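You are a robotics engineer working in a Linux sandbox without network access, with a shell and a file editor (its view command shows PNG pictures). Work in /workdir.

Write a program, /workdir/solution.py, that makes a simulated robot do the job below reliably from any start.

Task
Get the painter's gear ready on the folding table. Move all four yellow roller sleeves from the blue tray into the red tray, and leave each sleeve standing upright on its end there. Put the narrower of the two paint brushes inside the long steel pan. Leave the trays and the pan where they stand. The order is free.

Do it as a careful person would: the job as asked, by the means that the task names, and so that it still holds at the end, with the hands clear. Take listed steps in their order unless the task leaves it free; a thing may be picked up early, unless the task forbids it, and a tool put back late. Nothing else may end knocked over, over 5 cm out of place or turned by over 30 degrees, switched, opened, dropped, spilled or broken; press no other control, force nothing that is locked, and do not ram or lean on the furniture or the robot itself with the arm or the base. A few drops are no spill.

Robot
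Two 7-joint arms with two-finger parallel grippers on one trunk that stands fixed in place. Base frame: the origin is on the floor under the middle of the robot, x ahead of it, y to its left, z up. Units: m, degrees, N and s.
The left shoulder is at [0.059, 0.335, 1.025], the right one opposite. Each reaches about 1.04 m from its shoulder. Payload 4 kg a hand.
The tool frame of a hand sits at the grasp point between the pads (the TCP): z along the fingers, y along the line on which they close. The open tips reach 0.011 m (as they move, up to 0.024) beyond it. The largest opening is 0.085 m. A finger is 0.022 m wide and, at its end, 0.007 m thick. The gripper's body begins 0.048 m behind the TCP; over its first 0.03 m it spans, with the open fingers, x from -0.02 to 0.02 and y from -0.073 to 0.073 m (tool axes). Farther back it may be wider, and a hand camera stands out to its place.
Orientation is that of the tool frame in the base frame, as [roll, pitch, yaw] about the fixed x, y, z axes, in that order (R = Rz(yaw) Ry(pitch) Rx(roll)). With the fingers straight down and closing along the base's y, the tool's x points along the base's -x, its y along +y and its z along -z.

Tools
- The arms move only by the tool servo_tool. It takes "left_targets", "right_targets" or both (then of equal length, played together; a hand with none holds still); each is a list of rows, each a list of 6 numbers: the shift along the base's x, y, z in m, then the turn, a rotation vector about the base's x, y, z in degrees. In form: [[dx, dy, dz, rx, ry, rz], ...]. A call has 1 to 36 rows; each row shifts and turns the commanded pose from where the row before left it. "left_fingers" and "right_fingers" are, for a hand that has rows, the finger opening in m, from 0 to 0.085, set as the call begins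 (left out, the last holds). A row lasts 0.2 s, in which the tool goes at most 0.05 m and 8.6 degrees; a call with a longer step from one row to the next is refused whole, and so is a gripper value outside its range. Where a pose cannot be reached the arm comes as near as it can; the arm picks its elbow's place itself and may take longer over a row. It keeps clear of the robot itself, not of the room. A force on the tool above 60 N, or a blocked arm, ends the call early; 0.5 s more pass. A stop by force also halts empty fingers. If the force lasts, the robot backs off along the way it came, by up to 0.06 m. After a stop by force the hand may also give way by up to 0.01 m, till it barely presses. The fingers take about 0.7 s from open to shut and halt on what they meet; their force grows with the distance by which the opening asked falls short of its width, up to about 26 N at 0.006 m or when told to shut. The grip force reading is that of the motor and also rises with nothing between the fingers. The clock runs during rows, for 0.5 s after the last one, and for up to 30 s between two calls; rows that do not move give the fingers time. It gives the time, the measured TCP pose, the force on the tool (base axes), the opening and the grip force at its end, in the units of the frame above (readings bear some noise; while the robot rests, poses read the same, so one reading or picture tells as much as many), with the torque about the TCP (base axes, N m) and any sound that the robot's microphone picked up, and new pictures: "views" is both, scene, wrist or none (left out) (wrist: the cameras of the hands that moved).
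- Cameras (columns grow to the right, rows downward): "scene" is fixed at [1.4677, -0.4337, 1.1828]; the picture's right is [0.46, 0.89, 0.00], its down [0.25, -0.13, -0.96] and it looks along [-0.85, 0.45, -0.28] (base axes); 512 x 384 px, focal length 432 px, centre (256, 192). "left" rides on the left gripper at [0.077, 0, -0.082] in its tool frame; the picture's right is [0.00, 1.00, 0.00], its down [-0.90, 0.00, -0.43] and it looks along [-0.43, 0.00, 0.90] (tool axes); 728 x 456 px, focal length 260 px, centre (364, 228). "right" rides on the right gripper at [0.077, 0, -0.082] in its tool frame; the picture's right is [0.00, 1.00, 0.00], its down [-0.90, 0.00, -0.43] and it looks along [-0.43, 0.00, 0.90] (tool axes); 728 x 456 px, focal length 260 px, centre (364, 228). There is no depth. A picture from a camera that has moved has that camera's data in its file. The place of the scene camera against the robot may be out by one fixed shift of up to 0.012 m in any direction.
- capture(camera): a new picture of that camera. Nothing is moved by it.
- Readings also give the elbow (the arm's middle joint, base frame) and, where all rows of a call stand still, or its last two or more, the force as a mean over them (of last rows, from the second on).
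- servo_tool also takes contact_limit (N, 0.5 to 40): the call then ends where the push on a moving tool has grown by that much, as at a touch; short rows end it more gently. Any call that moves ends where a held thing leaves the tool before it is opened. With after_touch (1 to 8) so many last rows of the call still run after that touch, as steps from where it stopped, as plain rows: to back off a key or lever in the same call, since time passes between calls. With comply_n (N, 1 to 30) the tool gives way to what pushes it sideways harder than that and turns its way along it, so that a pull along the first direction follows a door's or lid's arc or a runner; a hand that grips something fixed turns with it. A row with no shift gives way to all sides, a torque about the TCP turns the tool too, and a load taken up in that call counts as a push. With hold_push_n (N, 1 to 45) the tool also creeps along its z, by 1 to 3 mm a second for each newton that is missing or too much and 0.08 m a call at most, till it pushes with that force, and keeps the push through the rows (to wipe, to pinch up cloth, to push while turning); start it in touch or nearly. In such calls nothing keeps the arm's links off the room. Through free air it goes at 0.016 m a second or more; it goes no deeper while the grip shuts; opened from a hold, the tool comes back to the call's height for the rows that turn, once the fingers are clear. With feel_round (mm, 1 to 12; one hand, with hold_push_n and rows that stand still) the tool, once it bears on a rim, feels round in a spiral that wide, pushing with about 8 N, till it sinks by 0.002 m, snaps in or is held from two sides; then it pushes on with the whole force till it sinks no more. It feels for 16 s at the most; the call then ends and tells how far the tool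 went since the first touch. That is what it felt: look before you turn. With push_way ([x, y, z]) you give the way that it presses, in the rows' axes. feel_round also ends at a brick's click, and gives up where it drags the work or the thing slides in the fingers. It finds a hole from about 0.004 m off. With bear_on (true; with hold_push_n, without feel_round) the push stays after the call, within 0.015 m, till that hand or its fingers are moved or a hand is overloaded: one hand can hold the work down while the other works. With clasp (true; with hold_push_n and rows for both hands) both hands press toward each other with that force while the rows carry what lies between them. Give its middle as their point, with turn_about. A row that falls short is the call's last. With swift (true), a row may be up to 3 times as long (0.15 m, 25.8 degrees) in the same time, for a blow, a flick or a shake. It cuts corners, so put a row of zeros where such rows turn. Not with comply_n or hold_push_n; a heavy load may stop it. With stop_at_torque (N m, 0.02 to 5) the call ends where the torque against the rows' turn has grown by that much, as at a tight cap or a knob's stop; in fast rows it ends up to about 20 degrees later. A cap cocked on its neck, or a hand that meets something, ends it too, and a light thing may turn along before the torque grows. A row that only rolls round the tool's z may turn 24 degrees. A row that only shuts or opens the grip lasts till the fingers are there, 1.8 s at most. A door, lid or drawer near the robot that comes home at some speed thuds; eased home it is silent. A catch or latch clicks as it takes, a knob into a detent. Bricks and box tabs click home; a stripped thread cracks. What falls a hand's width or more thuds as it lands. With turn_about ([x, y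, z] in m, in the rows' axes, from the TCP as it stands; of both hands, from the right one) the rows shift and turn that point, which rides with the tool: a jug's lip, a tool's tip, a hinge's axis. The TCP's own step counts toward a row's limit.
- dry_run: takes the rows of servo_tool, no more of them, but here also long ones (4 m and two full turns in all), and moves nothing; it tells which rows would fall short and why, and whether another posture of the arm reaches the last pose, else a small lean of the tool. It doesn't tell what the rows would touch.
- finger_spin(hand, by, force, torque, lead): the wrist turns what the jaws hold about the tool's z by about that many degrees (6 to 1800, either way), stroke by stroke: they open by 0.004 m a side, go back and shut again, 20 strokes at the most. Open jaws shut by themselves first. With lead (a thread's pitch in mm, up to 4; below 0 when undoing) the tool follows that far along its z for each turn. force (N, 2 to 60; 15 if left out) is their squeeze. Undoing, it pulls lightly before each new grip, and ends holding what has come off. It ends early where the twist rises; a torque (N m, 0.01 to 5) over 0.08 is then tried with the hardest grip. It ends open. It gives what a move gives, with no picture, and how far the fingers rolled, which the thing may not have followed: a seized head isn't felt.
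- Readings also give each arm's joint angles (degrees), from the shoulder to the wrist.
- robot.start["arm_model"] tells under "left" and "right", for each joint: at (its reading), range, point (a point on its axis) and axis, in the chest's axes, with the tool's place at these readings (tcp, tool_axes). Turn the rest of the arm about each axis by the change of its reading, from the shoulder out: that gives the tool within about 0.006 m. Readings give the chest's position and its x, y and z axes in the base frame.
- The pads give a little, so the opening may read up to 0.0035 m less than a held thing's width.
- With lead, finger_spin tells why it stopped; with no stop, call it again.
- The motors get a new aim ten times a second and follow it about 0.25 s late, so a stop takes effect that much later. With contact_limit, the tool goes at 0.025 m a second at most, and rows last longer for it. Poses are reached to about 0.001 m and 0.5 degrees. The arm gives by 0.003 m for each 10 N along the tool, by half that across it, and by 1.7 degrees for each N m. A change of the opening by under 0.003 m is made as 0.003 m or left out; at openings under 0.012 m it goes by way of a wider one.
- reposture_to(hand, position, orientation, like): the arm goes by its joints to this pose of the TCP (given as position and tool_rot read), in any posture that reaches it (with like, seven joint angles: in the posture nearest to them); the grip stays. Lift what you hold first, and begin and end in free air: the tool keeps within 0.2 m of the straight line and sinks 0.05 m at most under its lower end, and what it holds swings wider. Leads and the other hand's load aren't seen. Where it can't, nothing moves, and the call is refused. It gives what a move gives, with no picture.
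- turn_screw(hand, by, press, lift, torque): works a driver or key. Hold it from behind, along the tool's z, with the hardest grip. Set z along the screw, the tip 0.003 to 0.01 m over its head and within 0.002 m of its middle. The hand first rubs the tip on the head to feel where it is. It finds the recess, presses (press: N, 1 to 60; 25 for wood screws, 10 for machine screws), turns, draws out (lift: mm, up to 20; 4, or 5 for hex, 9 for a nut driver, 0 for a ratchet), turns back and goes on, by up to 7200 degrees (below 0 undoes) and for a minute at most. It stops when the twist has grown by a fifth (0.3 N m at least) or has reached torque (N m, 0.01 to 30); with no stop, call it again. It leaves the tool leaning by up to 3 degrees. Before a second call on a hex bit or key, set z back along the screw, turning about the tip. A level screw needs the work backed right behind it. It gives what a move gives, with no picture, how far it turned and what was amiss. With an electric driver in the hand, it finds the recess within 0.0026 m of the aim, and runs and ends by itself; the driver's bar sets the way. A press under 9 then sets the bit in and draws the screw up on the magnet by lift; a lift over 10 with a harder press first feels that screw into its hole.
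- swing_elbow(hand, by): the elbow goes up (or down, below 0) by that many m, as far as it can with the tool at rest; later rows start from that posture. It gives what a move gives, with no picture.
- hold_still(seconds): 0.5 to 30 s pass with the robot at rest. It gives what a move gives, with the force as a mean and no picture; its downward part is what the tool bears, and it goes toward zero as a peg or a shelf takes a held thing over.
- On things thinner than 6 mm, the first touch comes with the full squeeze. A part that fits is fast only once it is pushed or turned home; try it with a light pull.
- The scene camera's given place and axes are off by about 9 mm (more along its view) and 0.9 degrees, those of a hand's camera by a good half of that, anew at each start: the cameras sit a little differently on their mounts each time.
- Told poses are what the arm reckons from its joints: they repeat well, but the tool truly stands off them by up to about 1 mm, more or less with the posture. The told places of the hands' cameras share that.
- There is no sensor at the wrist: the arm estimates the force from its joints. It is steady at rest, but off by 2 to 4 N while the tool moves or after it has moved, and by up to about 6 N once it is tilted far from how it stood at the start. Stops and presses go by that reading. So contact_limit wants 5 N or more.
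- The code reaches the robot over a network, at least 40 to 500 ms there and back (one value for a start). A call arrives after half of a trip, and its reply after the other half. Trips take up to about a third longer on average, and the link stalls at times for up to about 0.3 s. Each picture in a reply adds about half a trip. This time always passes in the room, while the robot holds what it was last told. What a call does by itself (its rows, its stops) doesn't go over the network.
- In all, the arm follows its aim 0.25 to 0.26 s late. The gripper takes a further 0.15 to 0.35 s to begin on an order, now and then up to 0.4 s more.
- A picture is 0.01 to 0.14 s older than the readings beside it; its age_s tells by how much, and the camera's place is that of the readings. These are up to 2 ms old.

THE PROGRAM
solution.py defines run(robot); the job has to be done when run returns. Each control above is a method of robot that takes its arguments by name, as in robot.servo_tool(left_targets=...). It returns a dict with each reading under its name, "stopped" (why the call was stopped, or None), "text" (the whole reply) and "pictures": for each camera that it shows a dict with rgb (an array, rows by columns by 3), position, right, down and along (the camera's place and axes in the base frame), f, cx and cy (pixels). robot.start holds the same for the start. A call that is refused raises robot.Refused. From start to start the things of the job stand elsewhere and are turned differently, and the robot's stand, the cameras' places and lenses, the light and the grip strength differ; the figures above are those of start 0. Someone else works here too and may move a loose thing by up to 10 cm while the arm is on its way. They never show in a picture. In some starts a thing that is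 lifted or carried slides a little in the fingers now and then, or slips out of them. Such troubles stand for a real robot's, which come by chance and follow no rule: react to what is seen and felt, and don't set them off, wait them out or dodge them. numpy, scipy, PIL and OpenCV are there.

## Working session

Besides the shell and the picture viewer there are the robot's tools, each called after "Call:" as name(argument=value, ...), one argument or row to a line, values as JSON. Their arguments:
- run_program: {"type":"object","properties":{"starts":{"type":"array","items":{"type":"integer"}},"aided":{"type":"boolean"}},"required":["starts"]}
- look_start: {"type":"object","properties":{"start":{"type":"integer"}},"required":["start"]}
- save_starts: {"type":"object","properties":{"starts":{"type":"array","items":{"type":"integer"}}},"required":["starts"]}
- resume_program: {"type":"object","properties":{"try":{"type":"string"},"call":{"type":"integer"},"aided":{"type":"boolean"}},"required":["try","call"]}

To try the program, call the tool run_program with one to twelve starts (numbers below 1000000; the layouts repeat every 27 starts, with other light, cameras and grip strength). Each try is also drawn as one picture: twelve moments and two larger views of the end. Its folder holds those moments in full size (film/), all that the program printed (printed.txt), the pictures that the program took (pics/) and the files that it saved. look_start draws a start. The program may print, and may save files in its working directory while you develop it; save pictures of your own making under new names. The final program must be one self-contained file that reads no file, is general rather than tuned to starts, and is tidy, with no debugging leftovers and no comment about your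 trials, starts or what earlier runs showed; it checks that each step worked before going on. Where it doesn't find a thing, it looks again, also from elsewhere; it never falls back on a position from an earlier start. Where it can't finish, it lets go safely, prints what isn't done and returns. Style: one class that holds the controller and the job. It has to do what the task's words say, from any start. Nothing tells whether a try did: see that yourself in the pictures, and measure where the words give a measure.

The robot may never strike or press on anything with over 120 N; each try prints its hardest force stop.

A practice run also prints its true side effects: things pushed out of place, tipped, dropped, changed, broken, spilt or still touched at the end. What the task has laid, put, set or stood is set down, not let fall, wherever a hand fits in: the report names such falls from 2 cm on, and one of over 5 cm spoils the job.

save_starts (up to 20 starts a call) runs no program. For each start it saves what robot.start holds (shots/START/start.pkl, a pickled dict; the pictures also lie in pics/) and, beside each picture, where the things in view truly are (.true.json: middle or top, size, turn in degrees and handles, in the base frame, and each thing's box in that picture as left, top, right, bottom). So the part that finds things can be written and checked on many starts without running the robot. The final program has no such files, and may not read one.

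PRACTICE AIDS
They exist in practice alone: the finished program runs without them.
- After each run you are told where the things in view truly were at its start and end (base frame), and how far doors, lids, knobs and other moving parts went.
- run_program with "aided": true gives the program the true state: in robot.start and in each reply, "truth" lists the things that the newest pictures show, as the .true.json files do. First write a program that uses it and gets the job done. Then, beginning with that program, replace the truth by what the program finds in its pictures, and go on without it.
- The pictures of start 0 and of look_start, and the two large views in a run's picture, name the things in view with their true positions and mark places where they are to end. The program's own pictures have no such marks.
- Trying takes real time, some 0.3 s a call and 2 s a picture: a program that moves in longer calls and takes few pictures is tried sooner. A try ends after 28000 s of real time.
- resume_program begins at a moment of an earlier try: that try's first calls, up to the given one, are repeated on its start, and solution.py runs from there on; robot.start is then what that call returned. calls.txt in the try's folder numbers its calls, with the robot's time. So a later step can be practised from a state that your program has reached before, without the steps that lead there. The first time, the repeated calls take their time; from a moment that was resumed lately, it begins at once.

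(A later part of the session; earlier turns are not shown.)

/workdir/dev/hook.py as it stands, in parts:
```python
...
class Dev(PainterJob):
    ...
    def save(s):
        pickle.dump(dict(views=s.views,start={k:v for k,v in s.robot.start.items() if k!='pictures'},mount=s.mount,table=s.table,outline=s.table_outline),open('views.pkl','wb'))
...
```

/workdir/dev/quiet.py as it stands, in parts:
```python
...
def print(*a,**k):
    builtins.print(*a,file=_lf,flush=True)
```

View /workdir/m.png

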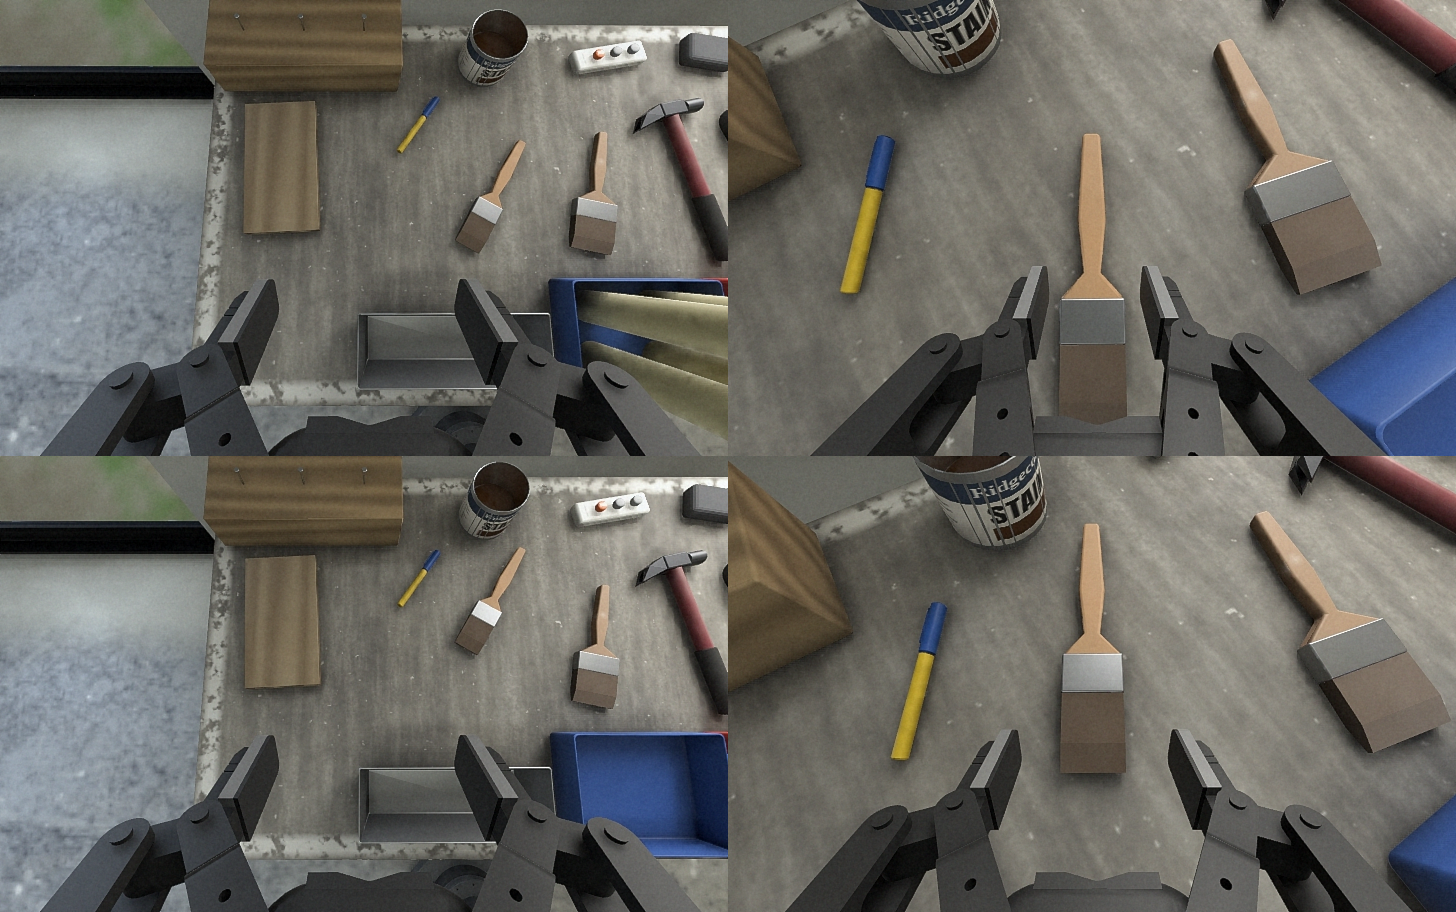

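Call:
run_program(
  starts=[413,414,415,416,417,418,419,420,421,422,423,424],
)

```text
start 413: the program ran to its end; ended at 234 s after 146 calls; force stops 0; side effects: none; picture: runs/023_start413/film.png
truly, at the start (base frame, m): roller sleeve middle [0.595, -0.11, 0.859], turned 0.0 degrees; brass tee bin top [0.64, -0.33, 0.744], turned 0.0 degrees; roller sleeve middle [0.595, 0.01, 0.859], turned 0.0 degrees; roller sleeve middle [0.685, -0.11, 0.859], turned 0.0 degrees; roller sleeve middle [0.685, 0.01, 0.859], turned 0.0 degrees; sash brush middle [0.898, 0.165, 0.748], turned 150.0 degrees; mud pan middle [0.63, 0.28, 0.78], turned 90.0 degrees; copper elbow bin middle [0.64, -0.05, 0.77], turned 0.0 degrees
truly, at the end (base frame, m): roller sleeve middle [0.593, -0.393, 0.859], turned 0.0 degrees; roller sleeve middle [0.595, -0.266, 0.859], turned 0.0 degrees; roller sleeve middle [0.685, -0.394, 0.859], turned 0.0 degrees; roller sleeve middle [0.685, -0.266, 0.859], turned 0.0 degrees; sash brush middle [0.63, 0.275, 0.752], turned 90.0 degrees; mud pan middle [0.63, 0.28, 0.78], turned 90.0 degrees
Done.

start 414: the program ran to its end; ended at 290 s after 173 calls; force stops 0; side effects: none; picture: runs/023_start414/film.png
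truly, at the start (base frame, m): roller sleeve middle [0.595, -0.21, 0.859], turned 0.0 degrees; brass tee bin top [0.64, -0.43, 0.744], turned 0.0 degrees; roller sleeve middle [0.595, -0.09, 0.859], turned 0.0 degrees; roller sleeve middle [0.685, -0.21, 0.859], turned 0.0 degrees; roller sleeve middle [0.685, -0.09, 0.859], turned 0.0 degrees; sash brush middle [0.898, 0.065, 0.748], turned 150.0 degrees; mud pan middle [0.63, 0.18, 0.78], turned 90.0 degrees; copper elbow bin middle [0.64, -0.15, 0.77], turned 0.0 degrees
truly, at the end (base frame, m): roller sleeve middle [0.596, -0.494, 0.859], turned 0.0 degrees; roller sleeve middle [0.594, -0.365, 0.859], turned 0.0 degrees; roller sleeve middle [0.685, -0.494, 0.859], turned 0.0 degrees; roller sleeve middle [0.684, -0.364, 0.859], turned 0.0 degrees; sash brush middle [0.629, 0.175, 0.752], turned 90.0 degrees; mud pan middle [0.63, 0.18, 0.78], turned 90.0 degrees; brass tee bin middle [0.64, -0.43, 0.77], turned 0.0 degrees
truly, parts that move: tape measure hook slides from 0 (shut) to 70 (open) mm: -0 at the start, -0 to -0 on the way, -0 at the end; heat pump remote power button slides from 0 (shut) to 3 (open) mm: -0 at the start, -0 to -0 on the way, -0 at the end; heat pump remote warmer button slides from 0 (shut) to 3 (open) mm: -0 at the start, -0 to -0 on the way, -0 at the end; heat pump remote cooler button slides from 0 (shut) to 3 (open) mm: -0 at the start, -0 to -0 on the way, -0 at the end
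Looking again: the left hand lost what it held
Done.

start 415: the program ran to its end; ended at 286 s after 145 calls; force stops 0; side effects: none; picture: runs/023_start415/film.png
truly, at the start (base frame, m): roller sleeve middle [0.595, -0.11, 0.859], turned 0.0 degrees; brass tee bin top [0.64, -0.33, 0.744], turned 0.0 degrees; roller sleeve middle [0.595, 0.01, 0.859], turned 0.0 degrees; roller sleeve middle [0.685, -0.11, 0.859], turned 0.0 degrees; roller sleeve middle [0.685, 0.01, 0.859], turned 0.0 degrees; sash brush middle [0.898, 0.165, 0.748], turned 150.0 degrees; mud pan middle [0.63, 0.28, 0.78], turned 90.0 degrees; copper elbow bin middle [0.64, -0.05, 0.77], turned 0.0 degrees
truly, at the end (base frame, m): roller sleeve middle [0.595, -0.394, 0.859], turned 0.0 degrees; roller sleeve middle [0.596, -0.266, 0.859], turned 0.0 degrees; roller sleeve middle [0.686, -0.395, 0.859], turned 0.0 degrees; roller sleeve middle [0.686, -0.267, 0.859], turned 0.0 degrees; sash brush middle [0.629, 0.273, 0.752], turned 89.0 degrees; mud pan middle [0.63, 0.28, 0.78], turned 90.0 degrees
truly, parts that move: tape measure hook slides from 0 (shut) to 70 (open) mm: -0 at the start, -0 to -0 on the way, -0 at the end; heat pump remote power button slides from 0 (shut) to 3 (open) mm: -0 at the start, -0 to -0 on the way, -0 at the end; heat pump remote warmer button slides from 0 (shut) to 3 (open) mm: -0 at the start, -0 to -0 on the way, -0 at the end; heat pump remote cooler button slides from 0 (shut) to 3 (open) mm: -0 at the start, -0 to -0 on the way, -0 at the end
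Done.

start 416: the program ran to its end; ended at 265 s after 146 calls; force stops 0; side effects: none; picture: runs/023_start416/film.png
truly, at the start (base frame, m): roller sleeve middle [0.595, -0.11, 0.859], turned 0.0 degrees; brass tee bin top [0.64, -0.33, 0.744], turned 0.0 degrees; roller sleeve middle [0.595, 0.01, 0.859], turned 0.0 degrees; roller sleeve middle [0.685, -0.11, 0.859], turned 0.0 degrees; roller sleeve middle [0.685, 0.01, 0.859], turned 0.0 degrees; sash brush middle [0.898, 0.165, 0.748], turned 150.0 degrees; mud pan middle [0.63, 0.28, 0.78], turned 90.0 degrees; copper elbow bin middle [0.64, -0.05, 0.77], turned 0.0 degrees
truly, at the end (base frame, m): roller sleeve middle [0.593, -0.394, 0.859], turned 0.0 degrees; roller sleeve middle [0.594, -0.267, 0.859], turned 0.0 degrees; roller sleeve middle [0.683, -0.394, 0.859], turned 0.0 degrees; roller sleeve middle [0.683, -0.266, 0.859], turned 0.0 degrees; sash brush middle [0.633, 0.274, 0.752], turned 89.0 degrees; mud pan middle [0.63, 0.28, 0.78], turned 90.0 degrees
truly, parts that move: tape measure hook slides from 0 (shut) to 70 (open) mm: -0 at the start, -0 to -0 on the way, -0 at the end; heat pump remote power button slides from 0 (shut) to 3 (open) mm: -0 at the start, -0 to -0 on the way, -0 at the end; heat pump remote warmer button slides from 0 (shut) to 3 (open) mm: -0 at the start, -0 to -0 on the way, -0 at the end; heat pump remote cooler button slides from 0 (shut) to 3 (open) mm: -0 at the start, -0 to -0 on the way, -0 at the end
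Done.

start 417: the program ran to its end; ended at 252 s after 147 calls; force stops 0; side effects: none; picture: runs/023_start417/film.png
truly, at the start (base frame, m): roller sleeve middle [0.645, -0.16, 0.859], turned 0.0 degrees; brass tee bin top [0.69, -0.38, 0.744], turned 0.0 degrees; roller sleeve middle [0.645, -0.04, 0.859], turned 0.0 degrees; roller sleeve middle [0.735, -0.16, 0.859], turned 0.0 degrees; roller sleeve middle [0.735, -0.04, 0.859], turned 0.0 degrees; sash brush middle [0.948, 0.115, 0.748], turned 150.0 degrees; mud pan middle [0.68, 0.23, 0.78], turned 90.0 degrees; brass tee bin middle [0.69, -0.38, 0.77], turned 0.0 degrees; copper elbow bin middle [0.69, -0.1, 0.77], turned 0.0 degrees
truly, at the end (base frame, m): roller sleeve middle [0.645, -0.443, 0.859], turned 0.0 degrees; roller sleeve middle [0.645, -0.316, 0.859], turned 0.0 degrees; roller sleeve middle [0.734, -0.445, 0.859], turned 0.0 degrees; roller sleeve middle [0.733, -0.316, 0.859], turned 0.0 degrees; sash brush middle [0.68, 0.227, 0.752], turned 90.0 degrees; mud pan middle [0.68, 0.23, 0.78], turned 90.0 degrees
Done.

start 418: the program ran to its end; ended at 238 s after 147 calls; force stops 0; side effects: none; picture: runs/023_start418/film.png
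truly, at the start (base frame, m): roller sleeve middle [0.595, -0.06, 0.859], turned 0.0 degrees; brass tee bin top [0.64, -0.28, 0.744], turned 0.0 degrees; roller sleeve middle [0.595, 0.06, 0.859], turned 0.0 degrees; roller sleeve middle [0.685, -0.06, 0.859], turned 0.0 degrees; roller sleeve middle [0.685, 0.06, 0.859], turned 0.0 degrees; sash brush middle [0.898, 0.215, 0.748], turned 150.0 degrees; mud pan middle [0.63, 0.33, 0.78], turned 90.0 degrees; brass tee bin middle [0.64, -0.28, 0.77], turned 0.0 degrees; copper elbow bin middle [0.64, 0.0, 0.77], turned 0.0 degrees
truly, at the end (base frame, m): roller sleeve middle [0.595, -0.343, 0.859], turned 0.0 degrees; roller sleeve middle [0.595, -0.214, 0.859], turned 0.0 degrees; roller sleeve middle [0.685, -0.343, 0.859], turned 0.0 degrees; roller sleeve middle [0.684, -0.214, 0.859], turned 0.0 degrees; sash brush middle [0.631, 0.324, 0.752], turned 89.0 degrees; mud pan middle [0.63, 0.33, 0.78], turned 90.0 degrees
truly, parts that move: heat pump remote power button slides from 0 (shut) to 3 (open) mm: -0 at the start, -0 to -0 on the way, -0 at the end; heat pump remote warmer button slides from 0 (shut) to 3 (open) mm: -0 at the start, -0 to -0 on the way, -0 at the end; heat pump remote cooler button slides from 0 (shut) to 3 (open) mm: -0 at the start, -0 to -0 on the way, -0 at the end
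Done.

start 419: the program ran to its end; ended at 236 s after 146 calls; force stops 0; side effects: none; picture: runs/023_start419/film.png
truly, at the start (base frame, m): roller sleeve middle [0.595, -0.11, 0.859], turned 0.0 degrees; brass tee bin top [0.64, -0.33, 0.744], turned 0.0 degrees; roller sleeve middle [0.595, 0.01, 0.859], turned 0.0 degrees; roller sleeve middle [0.685, -0.11, 0.859], turned 0.0 degrees; roller sleeve middle [0.685, 0.01, 0.859], turned 0.0 degrees; sash brush middle [0.898, 0.165, 0.748], turned 150.0 degrees; mud pan middle [0.63, 0.28, 0.78], turned 90.0 degrees; brass tee bin middle [0.64, -0.33, 0.77], turned 0.0 degrees
truly, at the end (base frame, m): roller sleeve middle [0.595, -0.394, 0.859], turned 0.0 degrees; roller sleeve middle [0.596, -0.266, 0.859], turned 0.0 degrees; roller sleeve middle [0.684, -0.394, 0.859], turned 0.0 degrees; roller sleeve middle [0.686, -0.266, 0.859], turned 0.0 degrees; sash brush middle [0.633, 0.278, 0.752], turned 92.0 degrees; mud pan middle [0.63, 0.28, 0.78], turned 90.0 degrees
truly, parts that move: tape measure hook slides from 0 (shut) to 70 (open) mm: -0 at the start, -0 to -0 on the way, -0 at the end; heat pump remote warmer button slides from 0 (shut) to 3 (open) mm: -0 at the start, -0 to -0 on the way, -0 at the end; heat pump remote cooler button slides from 0 (shut) to 3 (open) mm: -0 at the start, -0 to -0 on the way, -0 at the end
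Done.

start 420: the program ran to its end; ended at 233 s after 145 calls; force stops 0; side effects: none; picture: runs/023_start420/film.png
truly, at the start (base frame, m): roller sleeve middle [0.595, -0.06, 0.859], turned 0.0 degrees; brass tee bin top [0.64, -0.28, 0.744], turned 0.0 degrees; roller sleeve middle [0.595, 0.06, 0.859], turned 0.0 degrees; roller sleeve middle [0.685, -0.06, 0.859], turned 0.0 degrees; roller sleeve middle [0.685, 0.06, 0.859], turned 0.0 degrees; sash brush middle [0.898, 0.215, 0.748], turned 150.0 degrees; mud pan middle [0.63, 0.33, 0.78], turned 90.0 degrees; copper elbow bin middle [0.64, 0.0, 0.77], turned 0.0 degrees; brass tee bin middle [0.64, -0.28, 0.77], turned 0.0 degrees
truly, at the end (base frame, m): roller sleeve middle [0.596, -0.343, 0.859], turned 0.0 degrees; roller sleeve middle [0.594, -0.215, 0.859], turned 0.0 degrees; roller sleeve middle [0.684, -0.343, 0.859], turned 0.0 degrees; roller sleeve middle [0.685, -0.214, 0.859], turned 0.0 degrees; sash brush middle [0.629, 0.323, 0.752], turned 90.0 degrees; mud pan middle [0.63, 0.33, 0.78], turned 90.0 degrees
Done.

start 421: the program ran to its end; ended at 246 s after 147 calls; force stops 0; side effects: none; picture: runs/023_start421/film.png
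truly, at the start (base frame, m): roller sleeve middle [0.595, -0.16, 0.859], turned 0.0 degrees; brass tee bin top [0.64, -0.38, 0.744], turned 0.0 degrees; roller sleeve middle [0.595, -0.04, 0.859], turned 0.0 degrees; roller sleeve middle [0.685, -0.16, 0.859], turned 0.0 degrees; roller sleeve middle [0.685, -0.04, 0.859], turned 0.0 degrees; sash brush middle [0.898, 0.115, 0.748], turned 150.0 degrees; mud pan middle [0.63, 0.23, 0.78], turned 90.0 degrees; copper elbow bin middle [0.64, -0.1, 0.77], turned 0.0 degrees; brass tee bin middle [0.64, -0.38, 0.77], turned 0.0 degrees
truly, at the end (base frame, m): roller sleeve middle [0.593, -0.446, 0.859], turned 0.0 degrees; roller sleeve middle [0.594, -0.316, 0.859], turned 0.0 degrees; roller sleeve middle [0.683, -0.446, 0.859], turned 0.0 degrees; roller sleeve middle [0.684, -0.316, 0.859], turned 0.0 degrees; sash brush middle [0.63, 0.228, 0.752], turned 90.0 degrees; mud pan middle [0.63, 0.23, 0.78], turned 90.0 degrees; brass tee bin middle [0.64, -0.38, 0.77], turned 0.0 degrees
truly, parts that move: heat pump remote power button slides from 0 (shut) to 3 (open) mm: -0 at the start, -0 to -0 on the way, -0 at the end; heat pump remote warmer button slides from 0 (shut) to 3 (open) mm: -0 at the start, -0 to -0 on the way, -0 at the end; heat pump remote cooler button slides from 0 (shut) to 3 (open) mm: -0 at the start, -0 to -0 on the way, -0 at the end
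Done.

start 422: the program ran to its end; ended at 261 s after 145 calls; force stops 0; side effects: none; picture: runs/023_start422/film.png
truly, at the start (base frame, m): roller sleeve middle [0.595, -0.11, 0.859], turned 0.0 degrees; brass tee bin top [0.64, -0.33, 0.744], turned 0.0 degrees; roller sleeve middle [0.595, 0.01, 0.859], turned 0.0 degrees; roller sleeve middle [0.685, -0.11, 0.859], turned 0.0 degrees; roller sleeve middle [0.685, 0.01, 0.859], turned 0.0 degrees; sash brush middle [0.898, 0.165, 0.748], turned 150.0 degrees; mud pan middle [0.63, 0.28, 0.78], turned 90.0 degrees; copper elbow bin middle [0.64, -0.05, 0.77], turned 0.0 degrees; brass tee bin middle [0.64, -0.33, 0.77], turned 0.0 degrees
truly, at the end (base frame, m): roller sleeve middle [0.595, -0.395, 0.859], turned 0.0 degrees; brass tee bin top [0.64, -0.33, 0.744], turned 0.0 degrees; roller sleeve middle [0.596, -0.266, 0.859], turned 0.0 degrees; roller sleeve middle [0.686, -0.394, 0.859], turned 0.0 degrees; roller sleeve middle [0.685, -0.266, 0.859], turned 0.0 degrees; sash brush middle [0.632, 0.276, 0.752], turned 89.0 degrees; mud pan middle [0.63, 0.28, 0.78], turned 90.0 degrees
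Done.

start 423: the program ran to its end; ended at 254 s after 146 calls; force stops 0; side effects: none; picture: runs/023_start423/film.png
truly, at the start (base frame, m): roller sleeve middle [0.595, -0.01, 0.859], turned 0.0 degrees; brass tee bin top [0.64, -0.23, 0.744], turned 0.0 degrees; roller sleeve middle [0.595, 0.11, 0.859], turned 0.0 degrees; roller sleeve middle [0.685, -0.01, 0.859], turned 0.0 degrees; roller sleeve middle [0.685, 0.11, 0.859], turned 0.0 degrees; sash brush middle [0.898, 0.265, 0.748], turned 150.0 degrees; mud pan middle [0.63, 0.38, 0.78], turned 90.0 degrees; brass tee bin middle [0.64, -0.23, 0.77], turned 0.0 degrees; copper elbow bin middle [0.64, 0.05, 0.77], turned 0.0 degrees
truly, at the end (base frame, m): roller sleeve middle [0.592, -0.294, 0.859], turned 0.0 degrees; brass tee bin top [0.64, -0.23, 0.744], turned 0.0 degrees; roller sleeve middle [0.593, -0.165, 0.859], turned 0.0 degrees; roller sleeve middle [0.685, -0.293, 0.859], turned 0.0 degrees; roller sleeve middle [0.685, -0.165, 0.859], turned 0.0 degrees; sash brush middle [0.63, 0.375, 0.752], turned 90.0 degrees; mud pan middle [0.63, 0.38, 0.78], turned 90.0 degrees
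Done.

start 424: the program ran to its end; ended at 233 s after 146 calls; force stops 0; side effects: none; picture: runs/023_start424/film.png
truly, at the start (base frame, m): roller sleeve middle [0.595, -0.11, 0.859], turned 0.0 degrees; brass tee bin top [0.64, -0.33, 0.744], turned 0.0 degrees; roller sleeve middle [0.595, 0.01, 0.859], turned 0.0 degrees; roller sleeve middle [0.685, -0.11, 0.859], turned 0.0 degrees; roller sleeve middle [0.685, 0.01, 0.859], turned 0.0 degrees; sash brush middle [0.898, 0.165, 0.748], turned 150.0 degrees; mud pan middle [0.63, 0.28, 0.78], turned 90.0 degrees; brass tee bin middle [0.64, -0.33, 0.77], turned 0.0 degrees
truly, at the end (base frame, m): roller sleeve middle [0.594, -0.394, 0.859], turned 0.0 degrees; roller sleeve middle [0.594, -0.267, 0.859], turned 0.0 degrees; roller sleeve middle [0.685, -0.394, 0.859], turned 0.0 degrees; roller sleeve middle [0.687, -0.265, 0.859], turned 0.0 degrees; sash brush middle [0.63, 0.276, 0.752], turned 90.0 degrees; mud pan middle [0.63, 0.28, 0.78], turned 90.0 degrees
Done.
```

```bash
cd /workdir; cmp solution.py final_v3.py && echo same && python3 - <<'E'
import glob,os
from PIL import Image, ImageDraw
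W=Image.new('RGB',(480*4,300*4))
for r,run in enumerate(['022_start401','022_start408','022_start409','023_start414']):
    P=sorted(p for p in glob.glob(f'runs/{run}/pics/*.png') if not os.path.basename(p).startswith('000'))
    names=[os.path.basename(p) for p in P]
    work=P[18:]
    print(run,[os.path.basename(p)[:-4] for p in work])
    k=next(i for i,p in enumerate(work) if p.endswith('left.png'))
    second=[i for i in range(k,len(work)-1) if work[i].endswith('left.png') and work[i+1].endswith('right.png')]
    pick=[work[k-1],work[second[0]-1],work[second[0]],work[-4]]
    for c,p in enumerate(pick):
        im=Image.open(p).convert('RGB').resize((480,300)); ImageDraw.Draw(im).text((4,4),run[4:]+' '+os.path.basename(p),fill=(255,255,0)); W.paste(im,(480*c,300*r))
W.save('m.png')
E
```

```text
same
022_start401 ['039_right', '043_right', '050_right', '061_right', '064_right', '069_right', '076_right', '086_right', '090_right', '093_right', '101_right', '110_right', '114_right', '117_right', '124_right', '134_right', '140_left', '143_left', '147_left', '148_right', '150_left', '151_right', '153_left', '154_right', '156_left', '157_right', '162_left', '165_left', '172_left', '184_left', '185_right', '187_left', '188_right', '190_left', '191_right', '193_left', '194_right']
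022_start408 ['038_right', '042_right', '049_right', '061_right', '064_right', '069_right', '076_right', '086_right', '090_right', '093_right', '101_right', '111_right', '115_right', '118_right', '125_right', '135_right', '141_left', '144_left', '153_left', '154_right', '157_left', '158_right', '160_left', '161_right', '163_left', '164_right', '169_left', '172_left', '179_left', '190_left', '191_right', '194_left', '195_right', '197_left', '198_right', '200_left', '201_right']
022_start409 ['039_right', '043_right', '050_right', '062_right', '065_right', '069_right', '077_right', '087_right', '090_right', '094_right', '102_right', '111_right', '115_right', '118_right', '125_right', '136_right', '142_left', '145_left', '155_left', '156_right', '159_left', '160_right', '162_left', '163_right', '165_left', '166_right', '171_left', '174_left', '181_left', '192_left', '193_right', '196_left', '197_right', '199_left', '200_right', '202_left', '203_right']
023_start414 ['041_right', '045_right', '052_right', '062_right', '066_right', '069_right', '077_right', '086_right', '090_right', '094_right', '101_right', '112_right', '116_right', '119_right', '126_right', '137_right', '143_left', '146_left', '155_left', '156_right', '159_left', '160_right', '162_left', '163_right', '165_left', '166_right', '171_left', '174_left', '181_left', '192_left', '193_right', '196_left', '197_right', '199_left', '200_right', '202_left', '203_right']
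```

View /workdir/m.png

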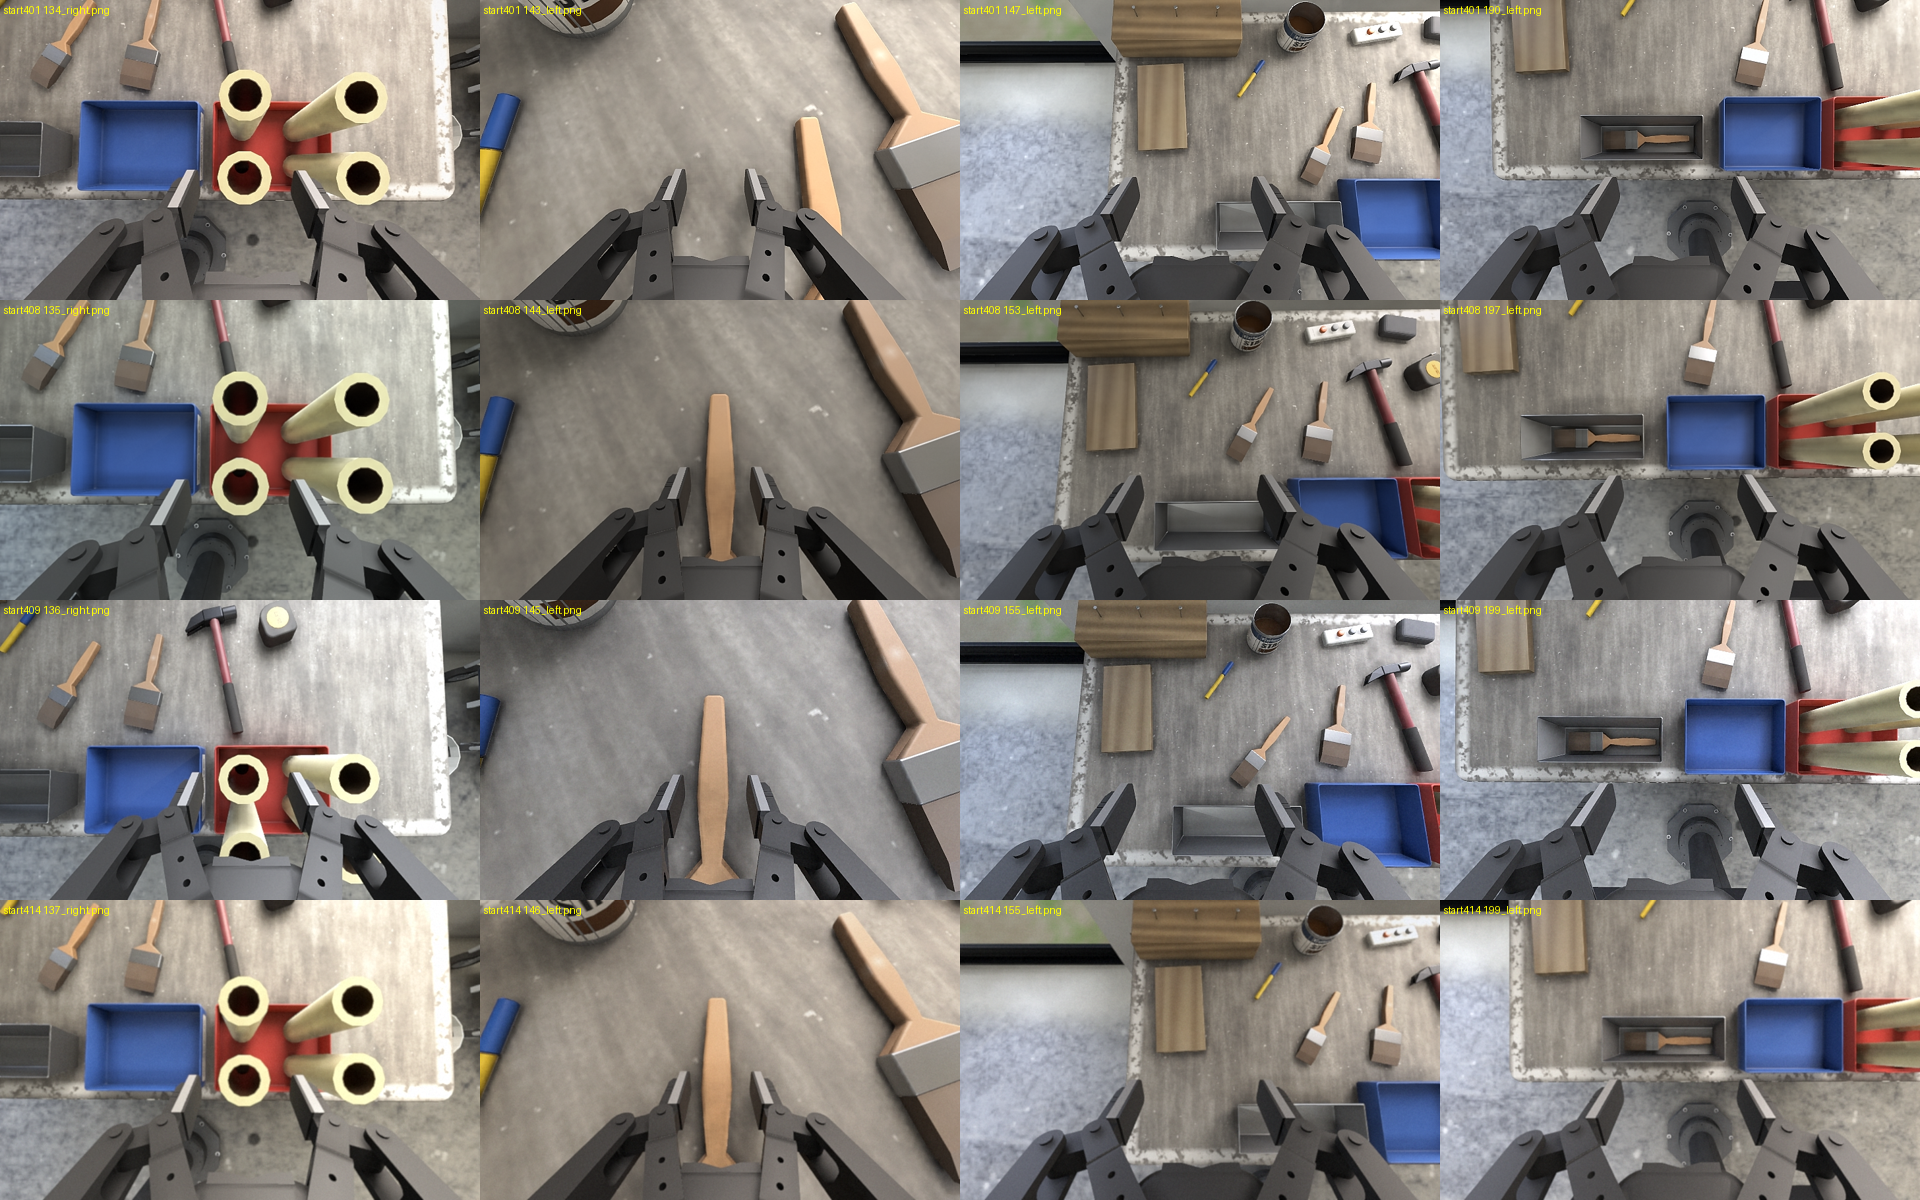

